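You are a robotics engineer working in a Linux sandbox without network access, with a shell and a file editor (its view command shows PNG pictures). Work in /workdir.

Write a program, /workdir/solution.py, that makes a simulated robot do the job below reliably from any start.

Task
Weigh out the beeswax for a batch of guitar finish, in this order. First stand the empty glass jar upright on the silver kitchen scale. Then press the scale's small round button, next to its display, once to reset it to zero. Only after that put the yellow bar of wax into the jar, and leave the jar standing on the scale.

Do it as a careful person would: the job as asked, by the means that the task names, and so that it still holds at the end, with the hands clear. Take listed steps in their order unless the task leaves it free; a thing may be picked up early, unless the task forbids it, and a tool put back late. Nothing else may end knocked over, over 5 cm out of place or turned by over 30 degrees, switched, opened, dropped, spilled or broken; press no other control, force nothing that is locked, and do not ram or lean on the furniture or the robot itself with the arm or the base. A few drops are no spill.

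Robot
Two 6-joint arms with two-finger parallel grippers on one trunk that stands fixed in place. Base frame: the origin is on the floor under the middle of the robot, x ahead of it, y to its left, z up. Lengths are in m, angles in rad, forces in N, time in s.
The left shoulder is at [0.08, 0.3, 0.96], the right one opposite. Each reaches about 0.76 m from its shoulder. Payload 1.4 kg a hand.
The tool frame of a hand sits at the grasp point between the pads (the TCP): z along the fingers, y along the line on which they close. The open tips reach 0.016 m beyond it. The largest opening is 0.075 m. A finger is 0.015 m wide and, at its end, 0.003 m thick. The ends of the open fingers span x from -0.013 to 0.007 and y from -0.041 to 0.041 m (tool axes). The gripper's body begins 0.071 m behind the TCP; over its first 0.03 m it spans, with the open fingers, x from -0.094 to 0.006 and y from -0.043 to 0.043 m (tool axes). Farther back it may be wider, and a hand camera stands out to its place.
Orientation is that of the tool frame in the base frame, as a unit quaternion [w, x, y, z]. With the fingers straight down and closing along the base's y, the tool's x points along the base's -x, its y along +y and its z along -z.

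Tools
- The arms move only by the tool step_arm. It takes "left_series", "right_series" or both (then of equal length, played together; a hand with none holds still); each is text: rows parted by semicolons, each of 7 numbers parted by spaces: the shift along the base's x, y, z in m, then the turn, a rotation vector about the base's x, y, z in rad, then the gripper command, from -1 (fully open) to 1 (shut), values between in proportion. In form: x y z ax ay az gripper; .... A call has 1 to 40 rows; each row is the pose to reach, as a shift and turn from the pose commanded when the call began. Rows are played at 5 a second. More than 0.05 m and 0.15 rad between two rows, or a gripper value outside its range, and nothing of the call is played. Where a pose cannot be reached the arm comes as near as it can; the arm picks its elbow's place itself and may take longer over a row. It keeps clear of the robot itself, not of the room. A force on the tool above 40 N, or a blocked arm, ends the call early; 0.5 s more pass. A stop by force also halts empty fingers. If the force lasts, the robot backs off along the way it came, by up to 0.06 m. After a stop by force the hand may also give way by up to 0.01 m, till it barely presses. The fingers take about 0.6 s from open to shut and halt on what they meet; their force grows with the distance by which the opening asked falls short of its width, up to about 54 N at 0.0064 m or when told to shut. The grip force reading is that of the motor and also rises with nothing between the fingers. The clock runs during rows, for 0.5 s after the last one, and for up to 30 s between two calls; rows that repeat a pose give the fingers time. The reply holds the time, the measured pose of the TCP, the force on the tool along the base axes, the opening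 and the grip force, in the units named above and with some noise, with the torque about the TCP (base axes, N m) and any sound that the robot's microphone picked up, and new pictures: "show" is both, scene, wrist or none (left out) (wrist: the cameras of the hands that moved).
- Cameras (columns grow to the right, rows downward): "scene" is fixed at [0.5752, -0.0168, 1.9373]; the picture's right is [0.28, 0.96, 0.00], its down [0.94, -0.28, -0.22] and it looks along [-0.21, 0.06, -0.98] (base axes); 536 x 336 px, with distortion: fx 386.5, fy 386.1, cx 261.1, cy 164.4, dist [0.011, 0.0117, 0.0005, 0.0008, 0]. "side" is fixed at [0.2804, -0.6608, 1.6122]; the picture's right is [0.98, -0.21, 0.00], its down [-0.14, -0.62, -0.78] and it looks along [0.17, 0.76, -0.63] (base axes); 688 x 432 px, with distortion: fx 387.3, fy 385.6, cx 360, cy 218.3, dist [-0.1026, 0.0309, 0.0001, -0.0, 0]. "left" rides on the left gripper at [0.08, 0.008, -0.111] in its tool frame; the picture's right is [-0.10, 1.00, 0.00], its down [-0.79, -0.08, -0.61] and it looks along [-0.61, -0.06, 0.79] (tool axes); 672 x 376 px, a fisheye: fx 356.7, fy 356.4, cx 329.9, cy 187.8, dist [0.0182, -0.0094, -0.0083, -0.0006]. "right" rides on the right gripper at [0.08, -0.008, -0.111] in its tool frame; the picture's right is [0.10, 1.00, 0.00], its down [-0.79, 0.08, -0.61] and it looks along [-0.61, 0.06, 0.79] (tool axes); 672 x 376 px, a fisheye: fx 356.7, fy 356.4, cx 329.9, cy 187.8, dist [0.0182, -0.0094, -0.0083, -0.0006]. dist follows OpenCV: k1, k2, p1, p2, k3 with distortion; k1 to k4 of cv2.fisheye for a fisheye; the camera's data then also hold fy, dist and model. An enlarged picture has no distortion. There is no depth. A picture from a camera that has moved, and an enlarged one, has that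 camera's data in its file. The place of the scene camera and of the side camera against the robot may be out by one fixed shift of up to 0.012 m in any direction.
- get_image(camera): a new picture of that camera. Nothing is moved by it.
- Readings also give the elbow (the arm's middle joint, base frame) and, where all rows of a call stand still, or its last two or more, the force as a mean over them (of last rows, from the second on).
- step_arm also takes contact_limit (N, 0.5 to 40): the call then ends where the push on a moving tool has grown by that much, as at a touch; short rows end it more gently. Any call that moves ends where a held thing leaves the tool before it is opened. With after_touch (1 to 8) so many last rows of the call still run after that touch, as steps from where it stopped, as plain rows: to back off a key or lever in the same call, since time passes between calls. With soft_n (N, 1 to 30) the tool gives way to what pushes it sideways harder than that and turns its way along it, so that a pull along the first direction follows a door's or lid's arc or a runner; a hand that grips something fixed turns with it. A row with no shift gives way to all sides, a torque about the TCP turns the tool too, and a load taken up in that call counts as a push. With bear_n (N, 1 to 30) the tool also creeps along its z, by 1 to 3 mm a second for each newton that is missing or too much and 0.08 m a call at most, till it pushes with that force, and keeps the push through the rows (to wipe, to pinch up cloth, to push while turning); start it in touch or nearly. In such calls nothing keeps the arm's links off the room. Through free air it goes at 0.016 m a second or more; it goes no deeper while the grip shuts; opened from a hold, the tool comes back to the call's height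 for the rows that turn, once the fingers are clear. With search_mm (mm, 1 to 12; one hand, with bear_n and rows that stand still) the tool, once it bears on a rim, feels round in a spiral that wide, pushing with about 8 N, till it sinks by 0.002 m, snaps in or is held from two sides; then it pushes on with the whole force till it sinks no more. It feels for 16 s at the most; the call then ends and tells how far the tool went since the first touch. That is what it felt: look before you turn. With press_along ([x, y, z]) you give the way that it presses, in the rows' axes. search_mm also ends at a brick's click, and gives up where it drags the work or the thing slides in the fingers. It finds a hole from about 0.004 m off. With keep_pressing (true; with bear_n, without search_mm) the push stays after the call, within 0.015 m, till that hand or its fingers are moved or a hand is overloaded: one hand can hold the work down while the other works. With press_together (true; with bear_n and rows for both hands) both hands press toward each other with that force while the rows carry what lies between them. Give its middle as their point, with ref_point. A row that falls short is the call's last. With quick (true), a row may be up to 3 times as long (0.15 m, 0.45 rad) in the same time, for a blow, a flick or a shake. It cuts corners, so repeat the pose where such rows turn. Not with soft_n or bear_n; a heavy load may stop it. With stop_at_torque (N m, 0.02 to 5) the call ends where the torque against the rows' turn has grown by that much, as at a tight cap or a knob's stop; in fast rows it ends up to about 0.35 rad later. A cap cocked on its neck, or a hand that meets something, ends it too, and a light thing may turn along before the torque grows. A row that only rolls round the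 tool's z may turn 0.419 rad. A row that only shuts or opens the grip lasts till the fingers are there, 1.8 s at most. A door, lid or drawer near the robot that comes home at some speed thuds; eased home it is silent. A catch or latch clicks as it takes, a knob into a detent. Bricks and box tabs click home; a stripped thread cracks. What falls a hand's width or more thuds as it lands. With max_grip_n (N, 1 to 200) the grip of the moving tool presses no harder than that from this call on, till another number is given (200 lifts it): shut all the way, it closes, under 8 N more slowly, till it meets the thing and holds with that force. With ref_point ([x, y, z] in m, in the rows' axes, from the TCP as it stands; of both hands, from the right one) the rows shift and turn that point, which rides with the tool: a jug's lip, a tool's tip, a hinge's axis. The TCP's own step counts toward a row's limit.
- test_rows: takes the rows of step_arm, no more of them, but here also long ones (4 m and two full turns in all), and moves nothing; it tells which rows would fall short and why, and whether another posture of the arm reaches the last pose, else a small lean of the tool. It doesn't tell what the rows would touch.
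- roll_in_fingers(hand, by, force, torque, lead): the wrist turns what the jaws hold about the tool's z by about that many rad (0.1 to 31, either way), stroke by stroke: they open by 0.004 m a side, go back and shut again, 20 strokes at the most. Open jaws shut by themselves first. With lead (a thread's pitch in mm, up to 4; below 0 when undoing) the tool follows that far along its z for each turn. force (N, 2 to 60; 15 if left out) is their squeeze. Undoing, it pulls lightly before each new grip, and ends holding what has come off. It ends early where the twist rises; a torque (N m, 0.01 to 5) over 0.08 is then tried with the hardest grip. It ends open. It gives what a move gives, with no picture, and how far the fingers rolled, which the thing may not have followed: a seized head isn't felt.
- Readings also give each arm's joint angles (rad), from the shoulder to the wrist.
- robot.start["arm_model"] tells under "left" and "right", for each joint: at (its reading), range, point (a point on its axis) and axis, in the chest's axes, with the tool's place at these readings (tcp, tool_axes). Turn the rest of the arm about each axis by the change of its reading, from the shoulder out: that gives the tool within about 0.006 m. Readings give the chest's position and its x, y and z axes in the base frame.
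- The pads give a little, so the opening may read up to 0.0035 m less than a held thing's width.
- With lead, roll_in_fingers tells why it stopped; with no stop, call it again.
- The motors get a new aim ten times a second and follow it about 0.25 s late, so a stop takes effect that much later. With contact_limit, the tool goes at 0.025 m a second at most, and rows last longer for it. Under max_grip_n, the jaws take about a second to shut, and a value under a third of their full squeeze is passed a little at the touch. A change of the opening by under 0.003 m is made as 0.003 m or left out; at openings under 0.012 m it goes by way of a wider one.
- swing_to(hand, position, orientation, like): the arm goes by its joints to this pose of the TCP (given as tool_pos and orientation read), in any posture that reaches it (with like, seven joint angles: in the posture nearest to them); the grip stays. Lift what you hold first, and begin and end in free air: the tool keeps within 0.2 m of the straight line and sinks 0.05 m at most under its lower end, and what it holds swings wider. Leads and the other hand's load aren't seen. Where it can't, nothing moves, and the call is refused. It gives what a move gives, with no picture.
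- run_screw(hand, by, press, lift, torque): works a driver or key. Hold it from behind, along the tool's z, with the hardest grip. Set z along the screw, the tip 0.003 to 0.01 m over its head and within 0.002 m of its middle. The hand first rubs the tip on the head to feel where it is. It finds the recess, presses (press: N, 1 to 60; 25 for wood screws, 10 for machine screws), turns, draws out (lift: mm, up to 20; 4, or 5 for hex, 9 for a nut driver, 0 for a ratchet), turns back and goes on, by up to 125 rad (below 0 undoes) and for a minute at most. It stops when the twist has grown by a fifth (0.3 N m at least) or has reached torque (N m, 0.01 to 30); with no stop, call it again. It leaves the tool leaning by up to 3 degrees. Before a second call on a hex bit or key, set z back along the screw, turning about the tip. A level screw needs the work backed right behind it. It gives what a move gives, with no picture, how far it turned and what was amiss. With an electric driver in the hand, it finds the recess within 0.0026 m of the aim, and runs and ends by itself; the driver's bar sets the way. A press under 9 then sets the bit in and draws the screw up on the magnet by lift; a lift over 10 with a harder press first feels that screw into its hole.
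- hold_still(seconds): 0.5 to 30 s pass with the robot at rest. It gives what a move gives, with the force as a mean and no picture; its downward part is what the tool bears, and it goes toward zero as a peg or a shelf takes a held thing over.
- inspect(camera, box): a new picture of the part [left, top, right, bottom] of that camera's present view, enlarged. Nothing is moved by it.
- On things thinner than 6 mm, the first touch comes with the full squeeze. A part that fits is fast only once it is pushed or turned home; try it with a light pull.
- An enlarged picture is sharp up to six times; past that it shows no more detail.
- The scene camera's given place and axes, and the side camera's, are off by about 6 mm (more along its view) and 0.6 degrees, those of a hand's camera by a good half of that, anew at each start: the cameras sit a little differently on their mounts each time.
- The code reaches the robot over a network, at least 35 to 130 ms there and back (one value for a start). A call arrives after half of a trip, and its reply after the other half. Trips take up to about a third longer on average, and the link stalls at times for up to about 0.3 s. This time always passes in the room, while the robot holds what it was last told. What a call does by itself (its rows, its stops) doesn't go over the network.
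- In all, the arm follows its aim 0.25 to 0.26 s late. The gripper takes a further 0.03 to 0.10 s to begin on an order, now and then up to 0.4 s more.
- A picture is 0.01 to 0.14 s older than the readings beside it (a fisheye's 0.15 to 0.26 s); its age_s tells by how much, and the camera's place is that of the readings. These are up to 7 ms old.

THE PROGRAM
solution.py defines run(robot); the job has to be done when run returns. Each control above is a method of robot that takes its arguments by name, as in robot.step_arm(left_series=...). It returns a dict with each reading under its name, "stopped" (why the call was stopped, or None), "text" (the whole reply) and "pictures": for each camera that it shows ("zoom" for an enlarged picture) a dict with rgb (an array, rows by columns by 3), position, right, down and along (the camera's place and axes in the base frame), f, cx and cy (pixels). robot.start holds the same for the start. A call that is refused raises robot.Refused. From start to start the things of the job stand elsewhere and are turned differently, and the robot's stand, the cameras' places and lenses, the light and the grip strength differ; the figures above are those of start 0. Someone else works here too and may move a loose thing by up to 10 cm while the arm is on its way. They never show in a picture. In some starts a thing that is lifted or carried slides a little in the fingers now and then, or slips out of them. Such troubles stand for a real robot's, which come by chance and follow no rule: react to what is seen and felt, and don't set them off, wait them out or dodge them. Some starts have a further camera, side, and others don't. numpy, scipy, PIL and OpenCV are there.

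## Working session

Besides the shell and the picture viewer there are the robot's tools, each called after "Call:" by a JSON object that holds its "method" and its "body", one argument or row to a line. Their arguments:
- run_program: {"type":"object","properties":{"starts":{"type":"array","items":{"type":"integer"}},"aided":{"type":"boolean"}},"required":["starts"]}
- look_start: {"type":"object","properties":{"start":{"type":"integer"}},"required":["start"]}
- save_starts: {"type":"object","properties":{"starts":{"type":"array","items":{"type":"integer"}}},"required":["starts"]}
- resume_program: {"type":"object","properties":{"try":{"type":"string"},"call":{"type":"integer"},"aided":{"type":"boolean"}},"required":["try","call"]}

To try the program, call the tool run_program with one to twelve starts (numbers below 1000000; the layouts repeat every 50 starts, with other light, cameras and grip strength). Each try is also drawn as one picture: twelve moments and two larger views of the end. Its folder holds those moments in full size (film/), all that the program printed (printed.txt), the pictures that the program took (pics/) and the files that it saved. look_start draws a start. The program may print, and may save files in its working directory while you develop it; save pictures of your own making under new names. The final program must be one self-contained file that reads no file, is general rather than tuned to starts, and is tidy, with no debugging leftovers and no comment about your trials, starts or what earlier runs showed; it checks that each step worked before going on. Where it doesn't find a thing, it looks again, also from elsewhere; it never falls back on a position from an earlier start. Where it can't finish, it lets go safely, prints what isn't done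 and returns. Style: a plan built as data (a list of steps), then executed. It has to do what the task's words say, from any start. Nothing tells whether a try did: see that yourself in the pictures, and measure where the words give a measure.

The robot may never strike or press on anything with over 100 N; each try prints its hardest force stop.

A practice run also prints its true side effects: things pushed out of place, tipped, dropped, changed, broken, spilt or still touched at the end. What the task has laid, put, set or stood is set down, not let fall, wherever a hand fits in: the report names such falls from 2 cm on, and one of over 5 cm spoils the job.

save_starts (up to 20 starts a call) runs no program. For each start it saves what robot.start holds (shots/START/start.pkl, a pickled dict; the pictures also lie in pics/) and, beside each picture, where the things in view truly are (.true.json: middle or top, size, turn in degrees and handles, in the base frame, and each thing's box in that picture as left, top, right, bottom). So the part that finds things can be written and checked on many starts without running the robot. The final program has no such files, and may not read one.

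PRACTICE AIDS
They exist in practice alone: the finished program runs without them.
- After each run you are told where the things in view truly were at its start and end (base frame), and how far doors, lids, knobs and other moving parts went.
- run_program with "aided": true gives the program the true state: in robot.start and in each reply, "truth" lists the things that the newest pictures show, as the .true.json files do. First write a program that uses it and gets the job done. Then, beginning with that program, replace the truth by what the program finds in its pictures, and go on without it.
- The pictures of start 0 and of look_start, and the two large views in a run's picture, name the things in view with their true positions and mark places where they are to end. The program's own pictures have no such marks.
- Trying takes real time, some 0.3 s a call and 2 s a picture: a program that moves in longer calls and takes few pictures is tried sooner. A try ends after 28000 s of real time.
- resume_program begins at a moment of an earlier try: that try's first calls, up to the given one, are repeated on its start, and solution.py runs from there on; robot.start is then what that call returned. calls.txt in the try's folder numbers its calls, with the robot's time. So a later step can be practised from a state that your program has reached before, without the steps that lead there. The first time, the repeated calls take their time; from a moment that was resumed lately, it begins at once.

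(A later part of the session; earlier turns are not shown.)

```bash
cd /workdir && ls -la . dev dev/parts runs && cat dev/build.sh && cat dev/parts/10_geometry.py dev/parts/20_view.py
```

```text
.:
total 44
drwxr-xr-x  8 agent agent 4096 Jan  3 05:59 .
drwxr-xr-x 22 root  root  4096 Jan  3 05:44 ..
drwxr-xr-x  4 agent agent 4096 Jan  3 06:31 dev
-rw-r--r--  1 agent agent  643 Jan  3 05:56 mont.py
drwxr-xr-x  2 agent agent 4096 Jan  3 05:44 pics
drwxr-xr-x 16 agent agent 4096 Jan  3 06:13 runs
drwxr-xr-x 32 agent agent 4096 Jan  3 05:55 shots
-rw-r--r--  1 agent agent 2158 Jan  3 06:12 solution.py
drwxr-xr-x  3 agent agent 4096 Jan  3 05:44 start0
-rw-r--r--  1 agent agent  643 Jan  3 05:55 summ.py
drwxr-xr-x  2 agent agent 4096 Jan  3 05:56 view

dev:
total 3448
drwxr-xr-x 4 agent agent    4096 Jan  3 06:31 .
drwxr-xr-x 8 agent agent    4096 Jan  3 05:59 ..
drwxr-xr-x 2 agent agent    4096 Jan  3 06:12 __pycache__
-rw-r--r-- 1 agent agent    3349 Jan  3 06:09 ba.py
-rw-r--r-- 1 agent agent   45290 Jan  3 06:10 ba13.pkl
-rw-r--r-- 1 agent agent   45834 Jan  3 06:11 ba21.pkl
-rw-r--r-- 1 agent agent   55306 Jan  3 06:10 ba4.pkl
-rw-r--r-- 1 agent agent   58922 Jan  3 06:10 ba6.pkl
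-rw-r--r-- 1 agent agent    5112 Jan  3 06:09 base.py
-rw-r--r-- 1 agent agent      88 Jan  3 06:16 build.sh
-rw-r--r-- 1 agent agent     685 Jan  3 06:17 cal0.pkl
-rw-r--r-- 1 agent agent     685 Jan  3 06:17 cal10.pkl
-rw-r--r-- 1 agent agent     685 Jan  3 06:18 cal15.pkl
-rw-r--r-- 1 agent agent     685 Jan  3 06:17 cal2.pkl
-rw-r--r-- 1 agent agent     685 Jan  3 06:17 cal3.pkl
-rw-r--r-- 1 agent agent     685 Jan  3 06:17 cal7.pkl
-rw-r--r-- 1 agent agent     685 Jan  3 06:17 cal8.pkl
-rw-r--r-- 1 agent agent     685 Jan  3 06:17 cal9.pkl
-rw-r--r-- 1 agent agent    2753 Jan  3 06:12 design.py
-rw-r--r-- 1 agent agent    1877 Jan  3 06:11 em.py
-rw-r--r-- 1 agent agent    2104 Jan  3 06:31 em2.py
-rw-r--r-- 1 agent agent    1202 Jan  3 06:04 fing.py
-rw-r--r-- 1 agent agent 3177029 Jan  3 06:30 glob.pkl
-rw-r--r-- 1 agent agent    1930 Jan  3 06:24 glob1.py
-rw-r--r-- 1 agent agent    2382 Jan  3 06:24 glob2.py
-rw-r--r-- 1 agent agent    1464 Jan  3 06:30 glob3.py
drwxr-xr-x 2 agent agent    4096 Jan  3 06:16 parts
-rw-r--r-- 1 agent agent   19119 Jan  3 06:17 sol.py
-rw-r--r-- 1 agent agent    1292 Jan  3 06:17 tcal.py
-rw-r--r-- 1 agent agent     788 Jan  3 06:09 v1.py
-rw-r--r-- 1 agent agent     732 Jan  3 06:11 v2.py
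-rw-r--r-- 1 agent agent     425 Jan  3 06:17 v3.py
-rw-r--r-- 1 agent agent     845 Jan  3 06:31 v4.py

dev/parts:
total 36
drwxr-xr-x 2 agent agent 4096 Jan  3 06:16 .
drwxr-xr-x 4 agent agent 4096 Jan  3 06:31 ..
-rw-r--r-- 1 agent agent 6093 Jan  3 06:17 10_geometry.py
-rw-r--r-- 1 agent agent 4185 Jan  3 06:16 20_view.py
-rw-r--r-- 1 agent agent 6323 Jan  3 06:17 30_calib.py
-rw-r--r-- 1 agent agent 2494 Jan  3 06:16 40_find.py

runs:
total 64
drwxr-xr-x 16 agent agent 4096 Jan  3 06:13 .
drwxr-xr-x  8 agent agent 4096 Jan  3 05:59 ..
drwxr-xr-x  4 agent agent 4096 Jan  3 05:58 003_start0
drwxr-xr-x  4 agent agent 4096 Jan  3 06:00 004_start4
drwxr-xr-x  4 agent agent 4096 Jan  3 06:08 005_start13
drwxr-xr-x  4 agent agent 4096 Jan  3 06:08 005_start21
drwxr-xr-x  4 agent agent 4096 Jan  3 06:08 005_start4
drwxr-xr-x  4 agent agent 4096 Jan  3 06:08 005_start6
drwxr-xr-x  4 agent agent 4096 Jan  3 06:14 006_start0
drwxr-xr-x  4 agent agent 4096 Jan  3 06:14 006_start10
drwxr-xr-x  4 agent agent 4096 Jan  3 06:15 006_start15
drwxr-xr-x  4 agent agent 4096 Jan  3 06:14 006_start2
drwxr-xr-x  4 agent agent 4096 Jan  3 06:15 006_start3
drwxr-xr-x  4 agent agent 4096 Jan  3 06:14 006_start7
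drwxr-xr-x  4 agent agent 4096 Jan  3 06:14 006_start8
drwxr-xr-x  4 agent agent 4096 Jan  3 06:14 006_start9
cd /workdir/dev; cat parts/*.py > sol.py; cat >> sol.py <<'F'

def note(*a):
    pass
F
"""Weigh out beeswax: jar onto the scale, tare once, wax into the jar.

The robot first calibrates its arms and cameras from its own pictures. The jar is wider than the
gripper opens, so it is carried by its wall. The bar only fits into the jar lengthwise, so it is
stood on end on the bench, taken again by its top and lowered in.

Poses are 4 x 4 matrices in the base frame; lengths are in m, angles in rad, forces in N.
"""
import itertools
from dataclasses import dataclass
from typing import Callable

import cv2
import numpy as np
from numpy.linalg import inv, norm
from scipy.optimize import least_squares
from scipy.spatial.transform import Rotation

# ------------------------------------------------------------------------------ the things

BENCH = 0.900
PLATE = 0.918
JAR_RADIUS, JAR_BORE, JAR_HEIGHT, JAR_FLOOR = 0.038, 0.035, 0.110, 0.004
WAX_HALF, WAX_ROUNDING = np.array([0.035, 0.0225, 0.0125]), 0.004

# The scale's frame lies in the middle of its plate, with x pointing away from the display.
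SCALE_HALF, SCALE_CORNER = np.array([0.110, 0.085]), 0.020
DISPLAY_AT, DISPLAY_HALF = np.array([-0.086, 0.0, 0.0]), np.array([0.012, 0.030])
BUTTON_AT, BUTTON_RADIUS = np.array([-0.086, -0.055, 0.003]), 0.009


class Setback(Exception):
    """An attempt didn't work out; the step may look again and retry."""


# ------------------------------------------------------------------------------ geometry

UP = np.array([0.0, 0.0, 1.0])


def unit(v):
    return v / np.maximum(norm(v, axis=-1, keepdims=True), 1e-12)


def rot(vector):
    return Rotation.from_rotvec(vector).as_matrix()


def rotvec(matrix):
    return Rotation.from_matrix(matrix).as_rotvec()


def pose(axes, place):
    T = np.eye(4)
    T[:3, :3], T[:3, 3] = axes, place
    return T


def turn(axis, angle, place=(0, 0, 0)):
    """The pose at `place`, turned about coordinate axis 0, 1 or 2."""
    i, j = (axis + 1) % 3, (axis + 2) % 3
    T = np.eye(4)
    T[i, i] = T[j, j] = np.cos(angle)
    T[j, i] = np.sin(angle)
    T[i, j] = -T[j, i]
    T[:3, 3] = place
    return T


def apply(T, points):
    return np.asarray(points) @ T[:3, :3].T + T[:3, 3]


def shifted(T, by):
    return pose(T[:3, :3], T[:3, 3] + by)


def difference(A, B):
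    """The shift and the rotation vector that take pose A to pose B."""
    return B[:3, 3] - A[:3, 3], rotvec(B[:3, :3] @ A[:3, :3].T)


def between(A, B, share):
    shift, spin = difference(A, B)
    return pose(rot(share * spin) @ A[:3, :3], A[:3, 3] + share * shift)


def level(heading):
    return np.array([np.cos(heading), np.sin(heading), 0.0])


def heading_of(v):
    return np.arctan2(v[1], v[0])


def aim(place, heading, lean, roll=0.0):
    """A tool pose whose fingers point `lean` away from straight down, toward `heading`."""
    return turn(2, heading, place) @ turn(1, np.pi - lean) @ turn(2, roll)


def grid(*axes):
    return np.stack(np.meshgrid(*axes, indexing="ij"), -1).reshape(-1, len(axes))


def span(half, step):
    count = int(round(half / step))
    return np.arange(-count, count + 1) * step


def box_distance(points, half):
    """Signed distance from a box that is centred on the origin."""
    d = np.abs(points) - half
    return norm(np.maximum(d, 0), axis=-1) + np.minimum(d.max(-1), 0)


# ------------------------------------------------------------------------------ kinematics

SIDE = {"left": 1, "right": -1}
JOINT_LOW = np.array([-2.58, -1.536, 0.035, -1.536, 0.035, -2.059])
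JOINT_HIGH = np.array([3.02, 2.059, 3.054, 1.536, 3.107, 2.059])
UPPER_ARM, FOREARM, WRIST = 0.264, np.array([-0.06, 0.0, 0.245]), 0.074
SHOULDER_OUT, HAND = 0.02, np.array([0.044, 0.0, 0.1665])
OPEN = 0.075
TIP = np.array([0.006, 0.0, 0.016])  # where the fingers' straight edges end, in the tool frame


def shoulder(hand):
    return np.array([0.06, 0.3 * SIDE[hand], 0.96])


def frames(hand, q):
    """The frames of the six joints, and last of the tool."""
    s = SIDE[hand]
    links = [turn(2, -s * q[0], shoulder(hand)), turn(1, q[1], (SHOULDER_OUT, 0, 0)),
             turn(1, q[2], (0, 0, UPPER_ARM)), turn(1, q[3], FOREARM),
             turn(0, -s * (q[4] - np.pi / 2), (0, 0, WRIST)), turn(2, -s * q[5]), turn(2, 0, HAND)]
    return np.array(list(itertools.accumulate(links, np.matmul)))


def solve(hand, T):
    """Joint angles for a tool pose, and how much farther the arm could stretch."""
    s, forearm = SIDE[hand], norm(FOREARM)
    wrist = apply(T, -HAND) - shoulder(hand)
    yaw = heading_of(wrist)
    R = turn(2, -yaw) @ T
    pitch = np.arctan2(R[0, 2], R[2, 2]) % (2 * np.pi)
    out = norm(wrist[:2]) - SHOULDER_OUT - WRIST * np.sin(pitch)
    up = wrist[2] - WRIST * np.cos(pitch)
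    cosine = (out ** 2 + up ** 2 - UPPER_ARM ** 2 - forearm ** 2) / (2 * UPPER_ARM * forearm)
    bend = np.arccos(np.clip(cosine, -1, 1))
    lift = np.arctan2(out, up) - np.arctan2(np.sin(bend), UPPER_ARM / forearm + np.cos(bend))
    elbow = bend + np.arctan2(-FOREARM[0], FOREARM[2])
    q = [-s * yaw, lift, elbow, pitch - lift - elbow,
         np.pi / 2 + s * np.arcsin(np.clip(R[1, 2], -1, 1)), -s * np.arctan2(R[1, 0], R[1, 1])]
    return np.array(q), UPPER_ARM + forearm - np.hypot(out, up)


def levers(hand, q):
    """The lever with which the hand's weight turns each joint."""
    F = frames(hand, q)
    axes = F[range(6), :3, [2, 1, 1, 1, 0, 2]] * np.array([1, 1, 1, 1, -SIDE[hand], 0])[:, None]
    return np.sum(axes * np.cross(apply(F[5], 0.08 * UP) - F[:6, :3, 3], -UP), axis=1)


def finger_corners(side, opening, back):
    """The four corners of a finger's cross-sections, `back` behind its tip, in the tool frame."""
    width = np.interp(back, [0, 0.045, 0.057, 0.068], [0.011, 0.051, 0.066, 0.099])
    thickness = np.interp(back, [0, 0.028, 0.07], [0.003, 0.0075, 0.023])
    return np.array([TIP + np.column_stack([-a * width, side * (opening / 2 + b * thickness), -back])
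                     for a in (0, 1) for b in (0, 1)])


def read_pose(reply, hand):
    w, x, y, z = reply[f"{hand}_orientation"]
    return pose(Rotation.from_quat([x, y, z, w]).as_matrix(), reply[f"{hand}_tool_pos"])


# ------------------------------------------------------------------------------ pictures

def given_pose(picture):
    axes = np.column_stack([picture[k] for k in ("right", "down", "along")])
    return pose(rot(rotvec(axes)), picture["position"])


class View:
    """A picture with its lens and the pose of its camera."""

    def __init__(self, picture, T):
        self.rgb, self.T = np.asarray(picture["rgb"]), T
        self.size = np.array(self.rgb.shape[1::-1])
        self.focal = np.array([picture["f"], picture.get("fy", picture["f"])])
        self.centre = np.array([picture["cx"], picture["cy"]]) + PIXEL_SHIFT
        self.dist, self.fisheye = picture.get("dist"), picture.get("model") == "fisheye"
        self._slopes = {}

    @property
    def eye(self):
        return self.T[:3, 3]

    def _fisheye_gain(self, angle):
        return np.polyval([*self.dist[::-1], 1], np.minimum(angle ** 2, 1.7))

    def project(self, points):
        d = (points - self.eye) @ self.T[:3, :3]
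        if self.fisheye:
            r = np.maximum(norm(d[..., :2], axis=-1, keepdims=True), 1e-9)
            angle = np.arctan2(r, d[..., 2:])
            return d[..., :2] / r * angle * self._fisheye_gain(angle) * self.focal + self.centre
        xy = d[..., :2] / np.maximum(d[..., 2:], 1e-3)
        if self.dist is not None:
            k1, k2, p1, p2, k3 = self.dist
            r2 = np.minimum(np.sum(xy ** 2, -1, keepdims=True), 2)
            xy = xy * (np.polyval([k3, k2, k1, 1], r2) + 2 * xy @ [[p2], [p1]]) + r2 * [p2, p1]
        return xy * self.focal + self.centre

    def rays(self, pixels):
        """Unit directions in the base frame."""
        xy = (np.asarray(pixels, float).reshape(-1, 2) - self.centre) / self.focal
        if self.fisheye:
            angle = r = np.maximum(norm(xy, axis=1, keepdims=True), 1e-9)
            for _ in range(8):
                angle = r / self._fisheye_gain(angle)
            xy = xy / r * np.tan(angle)
        elif self.dist is not None:
            xy = cv2.undistortPoints(xy[:, None], np.eye(3), np.asarray(self.dist, float))[:, 0]
        return unit(np.column_stack([xy, np.ones(len(xy))])) @ self.T[:3, :3].T

    def pixels_per_metre(self, point):
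        return self.focal[0] / norm(point - self.eye)

    def edge_strength(self, points, tangents, blur, faint):
        """From 0 to 1 for each point: how clearly an edge runs through it along its tangent."""
        blur = round(max(blur, 0.8), 1)
        if blur not in self._slopes:
            smooth = cv2.GaussianBlur(np.log(self.rgb.astype(np.float32) + 30), (0, 0), blur)
            self._slopes[blur] = [blur * g for g in np.gradient(smooth, axis=(1, 0))]
        at = self.project(points)
        way = unit(self.project(points + 1e-4 * tangents) - at).astype(np.float32)
        du, dv = (sample(g, at) for g in self._slopes[blur])
        across = norm(du * way[..., 1:] - dv * way[..., :1], axis=-1)
        along = norm(du * way[..., :1] + dv * way[..., 1:], axis=-1)
        return np.maximum(across - 2 * along, 0) / (across + faint)


def sample(image, pixels):
    pixels = np.clip(pixels, -9999, 9999).astype(np.float32)
    return cv2.remap(image, pixels[..., 0], pixels[..., 1], cv2.INTER_LINEAR)


def climb(score, start, steps, rounds=4):
    """Climb to the nearest peak of a score that rates many candidates at once."""
    best, moves = np.asarray(start, float), grid(*[[0, -s, s] for s in steps])
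    for _ in range(rounds):
        for _ in range(8):
            scores = score(best + moves)
            best = best + moves[scores.argmax()]
            if scores.argmax() == 0:
                break
        moves = moves / 2
    return best, scores.max()


def peaks(score, candidates, count, apart):
    """The best candidates whose places lie some way apart."""
    parts = np.array_split(candidates, len(candidates) // 1000 + 1)
    scores, found = np.concatenate([score(part) for part in parts]), []
    while len(found) < count and scores.max() > -np.inf:
        found.append(candidates[scores.argmax()])
        scores[norm(candidates[:, :2] - found[-1][:2], axis=1) < apart] = -np.inf
    return found

PIXEL_SHIFT = 0.0
```

```bash
cd /workdir && cat dev/parts/30_calib.py dev/parts/40_find.py
```

```text
# ------------------------------------------------------------------------------ self-calibration

SAG = np.array([0.0, 0.015, 0.015, 0.04, 0.04, 0.0])  # each joint's give per metre of lever
OPEN_TIPS = TIP + [[0, -OPEN / 2, 0], [0, OPEN / 2, 0]]
# Likely sizes of an arm's errors: six joint offsets, then its camera's turn and shift.
LIKELY_ERRORS = np.array([0.012, 0.012, 0.012, 0.05, 0.04, 0.05] + [0.006] * 3 + [0.005] * 3)


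class ArmModel:
    """Converts between what an arm reads and where it truly is."""

    def __init__(self, hand, mount, errors=np.zeros(12)):
        self.hand, self.offsets = hand, errors[:6]
        self.mount = pose(rot(errors[6:9]) @ mount[:3, :3], mount[:3, 3] + errors[9:])

    def true_pose(self, read):
        q = solve(self.hand, read)[0]
        return frames(self.hand, q + self.offsets + SAG * levers(self.hand, q))[-1]

    def read_pose(self, true):
        q = solve(self.hand, true)[0]
        return frames(self.hand, q - self.offsets - SAG * levers(self.hand, q))[-1]

    def slack(self, true):
        """How far inside the arm's range a pose is; 0.1 m of stretch count as 1 rad."""
        q, stretch = solve(self.hand, true)
        both = np.array([q, q - self.offsets])
        return min((both - JOINT_LOW).min(), (JOINT_HIGH - both).min(), 10 * stretch)


def gripper_mask(view, tool, opening, margin):
    """The pixels of a hand camera's view that its own fingers may cover."""
    mask = np.zeros(view.rgb.shape[:2], np.uint8)
    back = np.array([0, 0.028, 0.045, 0.07, 0.1])
    solids = [finger_corners(side, opening, back[i:i + 2]) for side in (-1, 1) for i in range(4)]
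    solids.append(grid([0.006, -0.04], [-0.06, 0, 0.06], [-0.056, -0.1]))
    for solid in solids:
        outline = cv2.convexHull(view.project(apply(tool, solid)).reshape(-1, 2).astype(np.int32))
        cv2.fillConvexPoly(mask, outline, 1)
        cv2.polylines(mask, [outline], True, 1, int(2 * margin * view.pixels_per_metre(tool[:3, 3])))
    return mask > 0


def fingertip_pixels(views, tool):
    """Where the open fingers end, from the edges that all views of a hand camera have in common."""
    back = np.linspace(0.004, 0.042, 14)
    edges = np.array([finger_corners(side, OPEN, back)[k] for side in (-1, 1) for k in (1, 2)])
    points = apply(tool, edges).reshape(-1, 3)
    tangents = unit(np.gradient(apply(tool, edges), axis=1)).reshape(-1, 3)

    def score(blur):
        return lambda shifts: np.mean([view.edge_strength(points + shifts[:, None], tangents, blur, 0.1)
                                       for view in views], axis=(0, 2))

    shift = peaks(score(3), grid(*[span(0.015, 0.0025)] * 3), 1, 1)[0]
    shift, quality = climb(score(1), shift, [0.001] * 3)
    note("fingers", shift @ tool[:3, :3], quality)
    return views[0].project(apply(tool, OPEN_TIPS) + shift)


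def match_views(views, masks):
    """Features that two views share: (first view, second view, first ray, second ray)."""
    sift, matcher = cv2.SIFT_create(1200, contrastThreshold=0.02, enable_precise_upscale=True), cv2.BFMatcher()
    features, shared = {}, []
    for i, (view, mask) in enumerate(zip(views, masks)):
        free = (~mask).astype(np.uint8)
        spots, looks = sift.detectAndCompute(cv2.cvtColor(view.rgb, cv2.COLOR_RGB2GRAY), free)
        if len(spots) > 20:
            features[i] = view.rays([s.pt for s in spots]), np.sqrt(looks / looks.sum(1)[:, None])
    for i, j in itertools.combinations(features, 2):
        pairs = [(a.queryIdx, a.trainIdx)
                 for a, b in matcher.knnMatch(features[i][1], features[j][1], 2)
                 if a.distance < 0.75 * b.distance]
        if len(pairs) < 15:
            continue
        a, b = (features[k][0][index] for k, index in zip((i, j), np.transpose(pairs)))
        good = cv2.findEssentialMat(a[:, :2] / a[:, 2:], b[:, :2] / b[:, 2:], np.eye(3),
                                    cv2.RANSAC, 0.999, 0.004)[1]
        if good is not None and good.sum() >= 14:
            shared += [(i, j, a[k], b[k]) for k in np.flatnonzero(good)]
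    return [np.array(column) for column in zip(*shared)]


def calibrate_arms(shots, mounts):
    """Fit both arms' errors so that the rays to the room's features meet.

    `shots` holds (hand, read tool pose, picture). The fingertips tie each camera to its hand.
    """
    views = [View(picture, np.eye(4)) for _, _, picture in shots]
    own = {hand: [v for v, shot in zip(views, shots) if shot[0] == hand] for hand in SIDE}
    masks = {hand: gripper_mask(own[hand][0], inv(mounts[hand]), OPEN, 0.005) for hand in SIDE}
    tips = {hand: fingertip_pixels(own[hand], inv(mounts[hand])) for hand in SIDE}
    matches = match_views(views, [masks[shot[0]] for shot in shots])
    if not matches or len(matches[0]) < 300:
        raise Setback("the hand cameras show too little of the room")
    first, second, rays_a, rays_b = matches

    def models(x):
        return {hand: ArmModel(hand, mounts[hand], errors * LIKELY_ERRORS)
                for hand, errors in zip(SIDE, x.reshape(2, -1))}

    def misfit(x):
        arms = models(x)
        T = np.array([arms[hand].true_pose(read) @ arms[hand].mount for hand, read, _ in shots])
        a = np.einsum("nij,nj->ni", T[first, :3, :3], rays_a)
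        b = np.einsum("nij,nj->ni", T[second, :3, :3], rays_b)
        base = unit(T[second, :3, 3] - T[first, :3, 3])
        plane_a, plane_b = np.cross(base, a), np.cross(base, b)
        gaps = np.sum(plane_a * b, 1) / np.sqrt(np.sum(plane_a ** 2 + plane_b ** 2, 1))
        off_tips = [own[h][0].project(apply(inv(arms[h].mount), OPEN_TIPS)) - tips[h] for h in SIDE]
        return gaps * views[0].focal[0], np.ravel(off_tips)

    def residuals(x, tolerance):
        gaps, off_tips = misfit(x)
        robust = np.sign(gaps) * np.sqrt(np.log1p((gaps / tolerance) ** 2))
        return np.concatenate([robust, 2 * off_tips, x])

    x = np.zeros(2 * len(LIKELY_ERRORS))
    for tolerance in (8, 2, 0.8):
        x = least_squares(residuals, x, args=(tolerance,), ftol=1e-4, max_nfev=15).x
    gaps, off_tips = misfit(x)
    note("calibration", len(gaps), np.median(np.abs(gaps)), off_tips, x)
    if np.median(np.abs(gaps)) > 0.8 or np.abs(off_tips).max() > 4:
        raise Setback("the hand cameras' pictures don't agree")
    return models(x)


# ------------------------------------------------------------------------------ finding the scale

def ring(radius, count):
    """Points and tangents of a level circle."""
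    out = np.array([level(a) for a in np.arange(count) * 2 * np.pi / count])
    return radius * out, np.cross(UP, out)


def rectangle(half, corner, count):
    """Points and tangents of a level rectangle's sides, without its corners."""
    points, tangents, half = [], [], np.append(half, 0)
    for out, along in zip(*ring(1, 4)):
        for s in np.linspace(-1, 1, count):
            points.append(out * half + s * along * (half - corner))
            tangents.append(along)
    return np.array(points), np.array(tangents)


def scale_score(view, blur, count):
    """Rates candidates (x, y, heading, drop below the plate's height along the line of sight)."""
    parts = [rectangle(SCALE_HALF, SCALE_CORNER, 2 * count), rectangle(DISPLAY_HALF, 0.003, count),
             ring(BUTTON_RADIUS, 2 * count)]
    places = [-0.001 * UP, DISPLAY_AT, BUTTON_AT - 0.0015 * UP]
    model = np.vstack([part[0] + at for part, at in zip(parts, places)])
    ways = np.vstack([part[1] for part in parts])
    outline = np.arange(len(model)) < 8 * count

    def score(c):
        axes = rot(c[:, 2:3] * UP).transpose(0, 2, 1)
        middle = np.column_stack([c[:, :2], np.full(len(c), PLATE)])
        if c.shape[1] > 3:
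            middle += c[:, 3:] * unit(middle - view.eye)
        points, tangents = model @ axes + middle[:, None], ways @ axes
        near = outline & (np.sum(np.cross(tangents, UP) * (view.eye - points), -1) > 0)
        points[..., 2] -= PLATE_EDGE * near
        return view.edge_strength(points, tangents, blur, 0.05).mean(1)
    return score

PLATE_EDGE = 0.004

def fit_scale(view, guess, reach, free_range=False):
    """The scale's pose near a guess, and how clearly it shows."""
    density = view.pixels_per_metre(guess[:3, 3])
    start = [*guess[:2, 3], heading_of(guess[:, 0])]
    candidates = start + grid(span(reach, 0.003), span(reach, 0.003), span(0.06, 0.03))
    best = peaks(scale_score(view, 0.002 * density, 4), candidates, 1, 1)[0]
    steps = [0.001, 0.001, 0.01] + [0.01] * free_range
    best = np.append(best, [0] * free_range)
    for blur in (0.0012, 0.0005):
        best, quality = climb(scale_score(view, blur * density, 12), best, steps)
    middle = np.append(best[:2], PLATE)
    return turn(2, best[2], middle + best[3:].sum() * unit(middle - view.eye)), quality
```

```bash
cd /workdir && cat dev/base.py dev/tcal.py solution.py mont.py
```

```text
import numpy as np, cv2, pickle
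from scipy.spatial.transform import Rotation as Rot
UP=np.array([0,0,1.])
def unit(v):
    v=np.asarray(v,float); return v/np.linalg.norm(v,axis=-1,keepdims=True)
def rot(v): return Rot.from_rotvec(v).as_matrix()
def rotvec(R): return Rot.from_matrix(R).as_rotvec()
def pose(R,p):
    T=np.eye(4); T[:3,:3]=R; T[:3,3]=p; return T
def apply(T,P): return np.asarray(P)@T[:3,:3].T+T[:3,3]
inv=np.linalg.inv
DOWN=np.diag([-1.,1,-1])
def aim(heading,lean,roll=0.): return rot([0,0,heading])@rot([0,-lean,0])@DOWN@rot([0,0,roll])
SIDE={'left':1,'right':-1}
LO=np.array([-2.58,-1.536,0.035,-1.536,0.035,-2.059]); HI=np.array([3.02,2.059,3.054,1.536,3.107,2.059])
def fk(hand,q,frames=False):
    s=SIDE[hand]
    F=[pose(rot([0,0,-s*q[0]]),[.06,.3*s,.96])]
    F.append(F[-1]@pose(rot([0,q[1],0]),[.02,0,0]))
    F.append(F[-1]@pose(rot([0,q[2],0]),[0,0,.264]))
    F.append(F[-1]@pose(rot([0,q[3],0]),[-.06,0,.245]))
    F.append(F[-1]@pose(rot([-s*(q[4]-np.pi/2),0,0]),[0,0,.074]))
    F.append(F[-1]@pose(rot([0,0,-s*q[5]]),[0,0,0]))
    F.append(F[-1]@pose(np.eye(3),[.044,0,.1665]))
    return F if frames else F[-1]
def ik(hand,T):
    s=SIDE[hand]; R=T[:3,:3]
    W=T[:3,3]-R@[.044,0,.1665]-[.06,.3*s,.96]
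    yaw=np.arctan2(W[1],W[0]); Z=rot([0,0,-yaw]); W=Z@W; R=Z@R
    phi=np.arctan2(R[0,2],R[2,2])%(2*np.pi); side=np.arcsin(np.clip(R[1,2],-1,1))
    roll=np.arctan2(R[1,0],R[1,1])
    a,b=W[0]-.02-.074*np.sin(phi),W[2]-.074*np.cos(phi); d=np.hypot(a,b); L=np.hypot(.06,.245)
    c=(d*d-.264**2-L*L)/(2*.264*L); bend=np.arccos(np.clip(c,-1,1))
    q2=np.arctan2(a,b)-np.arctan2(L*np.sin(bend),.264+L*np.cos(bend)); q3=bend+np.arctan2(.06,.245)
    q=np.array([-s*yaw,q2,q3,phi-q2-q3,np.pi/2+s*side,-s*roll])
    return q,min((q-LO).min(),(HI-q).min(),(.264+L-d)*10)
def read(r,hand):
    w,x,y,z=r[hand+'_orientation']; return pose(Rot.from_quat([x,y,z,w]).as_matrix(),r[hand+'_tool_pos'])
def joints(r,hand): return np.delete(r[hand+'_joint angles'],2)
class Cam:
    def __init__(s,p):
        s.rgb=p.get('rgb'); s.T=pose(np.column_stack([p['right'],p['down'],p['along']]),p['position'])
        s.f=np.array([p['f'],p.get('fy',p['f'])]); s.c=np.array([p['cx'],p['cy']]); s.k=p.get('dist'); s.model=p.get('model')
    def project(s,P,T=None):
        T=s.T if T is None else T
        d=(np.asarray(P)-T[:3,3])@T[:3,:3]; k=s.k
        if s.model=='fisheye':
            r=np.maximum(np.hypot(d[...,0],d[...,1]),1e-9); t=np.arctan2(r,d[...,2]); t2=np.minimum(t*t,1.7)
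            xy=d[...,:2]*(t*(1+t2*(k[0]+t2*(k[1]+t2*(k[2]+t2*k[3]))))/r)[...,None]
        else:
            xy=d[...,:2]/np.maximum(d[...,2:],1e-3)
            if k is not None:
                x,y=xy[...,0],xy[...,1]; r2=np.minimum(x*x+y*y,2); g=1+r2*(k[0]+r2*(k[1]+r2*k[4]))
                xy=np.stack([x*g+2*k[2]*x*y+k[3]*(r2+2*x*x),y*g+k[2]*(r2+2*y*y)+2*k[3]*x*y],-1)
        return xy*s.f+s.c
    def sample(s,P,T=None,img=None):
        uv=s.project(P,T).astype(np.float32)
        return cv2.remap(s.rgb if img is None else img,uv[...,0],uv[...,1],cv2.INTER_LINEAR)
def between(A,B,t): return pose(rot(t*rotvec(B[:3,:3]@A[:3,:3].T))@A[:3,:3],A[:3,3]+t*(B[:3,3]-A[:3,3]))
class Bot:
    def __init__(s,robot): s.robot=robot; s.last=robot.start; s.grip={'left':-1,'right':-1}; s.log=[]
    def at(s,h): return read(s.last,h)
    def play(s,h,Ts,**kw):
        A=s.at(h)
        rows=';'.join(' '.join('%.5f'%v for v in [*(T[:3,3]-A[:3,3]),*rotvec(T[:3,:3]@A[:3,:3].T),s.grip[h]]) for T in Ts)
        s.last=s.robot.step_arm(**{h+'_series':rows},**kw); s.log.append(s.last)
        for k in s.last:
            if 'reach' in k or (k=='stopped' and s.last[k]) or 'sound' in k: print('  !',k,s.last[k])
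        return s.last
    def line(s,h,B,step=.025,turn=.1,**kw):
        A=s.at(h); n=int(np.ceil(max(np.linalg.norm(B[:3,3]-A[:3,3])/step,np.linalg.norm(rotvec(B[:3,:3]@A[:3,:3].T))/turn,1))); n=min(n,40)
        return s.play(h,[between(A,B,k/n) for k in range(1,n+1)],**kw)
    def jmove(s,h,B,**kw):
        a=ik(h,s.at(h))[0]; b=ik(h,B)[0]; n=2
        while True:
            Ts=[fk(h,a+(b-a)*k/n) for k in range(n+1)]
            if all(np.linalg.norm(P[:3,3]-Q[:3,3])<.035 and np.linalg.norm(rotvec(P[:3,:3]@Q[:3,:3].T))<.12 for P,Q in zip(Ts,Ts[1:])): break
            n+=1
        return s.play(h,Ts[1:]+[Ts[-1]],**kw)
    def zoom(s,cam,P,size):
        c=Cam(s.robot.start['pictures'][cam]); u,v=c.project(P); h=size*c.f[0]/((P-c.T[:3,3])@c.T[:3,2])
        z=s.robot.inspect(camera=cam,box=[int(u-h),int(v-h),int(u+h),int(v+h)]); return z['pictures']['zoom']
def truth(r): return {t['name']:t for t in r['truth']}
def rays(c,uv):
    uv=np.asarray(uv,float).reshape(-1,2); xy=(uv-c.c)/c.f
    if c.model=='fisheye':
        r=np.maximum(np.linalg.norm(xy,axis=1),1e-9); t=r.copy(); k=c.k
        for _ in range(8): t2=t*t; t=r/(1+t2*(k[0]+t2*(k[1]+t2*(k[2]+t2*k[3]))))
        return np.column_stack([xy*(np.sin(t)/r)[:,None],np.cos(t)])
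    if c.k is not None: xy=cv2.undistortPoints(xy[:,None],np.eye(3),np.array(c.k))[:,0]
    return unit(np.column_stack([xy,np.ones(len(xy))]))
import sol,pickle,sys,time,os
from sol import *
np.set_printoptions(linewidth=200,suppress=True,precision=1)
def load(n):
    D=pickle.load(open(f'../runs/006_start{n}/log.pkl','rb')); st=D['start']
    D['mounts']={h:inv(read_pose(st,h))@given_pose(st['pictures'][h]) for h in SIDE}
    D['shots']=[(h,given_pose(r['pictures'][h])@inv(D['mounts'][h]),r['pictures'][h]) for h,r in D['survey']]
    return D
def true_scale(r):
    t={t['name']:t for t in r['truth']}; s=t['kitchen scale']; return turn(2,np.radians(s['yaw']+90),[*s['centre'][:2],PLATE])
N=[0,2,3,7,8,9,10,15]
if __name__=='__main__':
  sol.note=lambda k,n,m,t=0,x=0:print('   fingers',n*1000,'%.2f'%m,end='') if k=='fingers' else print('\n  ',n,'%.3f'%m,t,np.degrees(x.reshape(2,-1)*LIKELY_ERRORS)[:,:6].ravel())
  for n in N:
    D=load(n); t=time.time(); A=calibrate_arms(D['shots'],D['mounts']); S=true_scale(D['start']); o=[]
    pickle.dump(A,open(f'cal{n}.pkl','wb'))
    for cam,k,r,p in D['views']:
        if cam in SIDE and k in('scale','scale_all'):
            v=View(p,A[cam].true_pose(given_pose(p)@inv(D['mounts'][cam]))@A[cam].mount)
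            T,q=fit_scale(v,S,.02,True); d,w=difference(S,T); o.append(f'{cam[0]} {d*1000} {np.degrees(w[2]):.1f} q{q:.2f}')
    print(n,'%.1fs'%(time.time()-t),' | '.join(o))
import sys; sys.path.insert(0,'/workdir/dev')
from base import *
SURVEY=[(0.38,0.18,1.1,-0.1,0.4,-0.3),(0.48,0.27,1.12,-0.1,0.5,0.6),(0.54,0.35,1.09,-0.9,1.0,-0.3),(0.38,0.38,1.2,-0.4,0.9,0.6),(0.52,0.22,1.15,-0.4,1.0,0.9),(0.64,0.2,1.08,-0.2,1.05,-0.4),(0.29,0.22,1.15,0.2,1.0,0.1),(0.29,0.33,1.11,-0.4,1.0,0.3)]
def mk(h,c): s=SIDE[h]; return pose(aim(s*c[3],c[4],s*c[5]),[c[0],s*c[1],c[2]])
PARK=(.2,.42,1.08,.7,.35,0)
def run(robot):
    b=Bot(robot); tr=truth(robot.start); out=dict(start=robot.start,survey=[],views=[])
    for h in SIDE:
        T=b.at(h); T[2,3]=max(T[2,3],1.0); b.line(h,T); b.jmove(h,mk(h,PARK))
    O={k:np.array(tr[n]['centre']) for k,n in dict(scale='kitchen scale',jar='brush jar',wax='beeswax bar').items()}
    size=dict(scale=.15,jar=.09,wax=.07)
    for c in('scene','side'):
        if c not in robot.start['pictures']: continue
        r=robot.get_image(camera=c); out['views'].append((c,'all',r,r['pictures'][c]))
        for k in O: out['views'].append((c,k,r,b.zoom(c,O[k],size[k])))
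    for h in SIDE:
        for c in SURVEY:
            b.jmove(h,mk(h,c)); r=b.play(h,[b.at(h)],show='wrist'); out['survey'].append((h,r))
        for k in ('scale','jar' if h=='left' else 'wax'):
            d=O[k]-[.06,.3*SIDE[h],0]; hd=np.arctan2(d[1],d[0]); rad=np.hypot(*d[:2])
            for back in np.arange(.1,.4,.01):
                z={'scale':1.08,'jar':1.06,'wax':.98}[k]
                lean=np.arctan2(back,z-O[k][2])-.35
                T=pose(aim(hd,lean),[*(O[k][:2]-back*unit(d[:2])),z])
                if ik(h,T)[1]>.03: break
            b.jmove(h,T); r=b.play(h,[b.at(h)],show='wrist'); p=r['pictures'][h]; c=Cam(p)
            out['views'].append((h,k+'_all',r,p))
            u,v=c.project(O[k]); w=size[k]*c.f[0]/np.linalg.norm(O[k]-c.T[:3,3])
            z=robot.inspect(camera=h,box=[int(max(0,u-w)),int(max(0,v-w*.8)),int(u+w),int(v+w*.8)]); out['views'].append((h,k,r,z['pictures']['zoom']))
        z=robot.inspect(camera=h,box=[0,0,672,376]); out['views'].append((h,'full',r,z['pictures']['zoom']))
        b.jmove(h,mk(h,SURVEY[-1])); b.jmove(h,mk(h,PARK))
    pickle.dump(out,open('log.pkl','wb'))
import sys,cv2,numpy as np
def montage(ims,cols,labels=None):
    h=max(i.shape[0] for i in ims); w=max(i.shape[1] for i in ims)
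    rows=(len(ims)+cols-1)//cols
    M=np.zeros((rows*h,cols*w,3),np.uint8)
    for k,i in enumerate(ims):
        if i.ndim==2: i=cv2.cvtColor(i,cv2.COLOR_GRAY2BGR)
        i=i.copy()
        if labels: cv2.putText(i,str(labels[k]),(3,14),0,0.5,(0,255,0),1)
        M[k//cols*h:k//cols*h+i.shape[0],k%cols*w:k%cols*w+i.shape[1]]=i
    return M
if __name__=='__main__':
    out,cols=sys.argv[1],int(sys.argv[2]); fs=sys.argv[3:]
    cv2.imwrite(out,montage([cv2.imread(f) for f in fs],cols,[f[-28:] for f in fs]))
```

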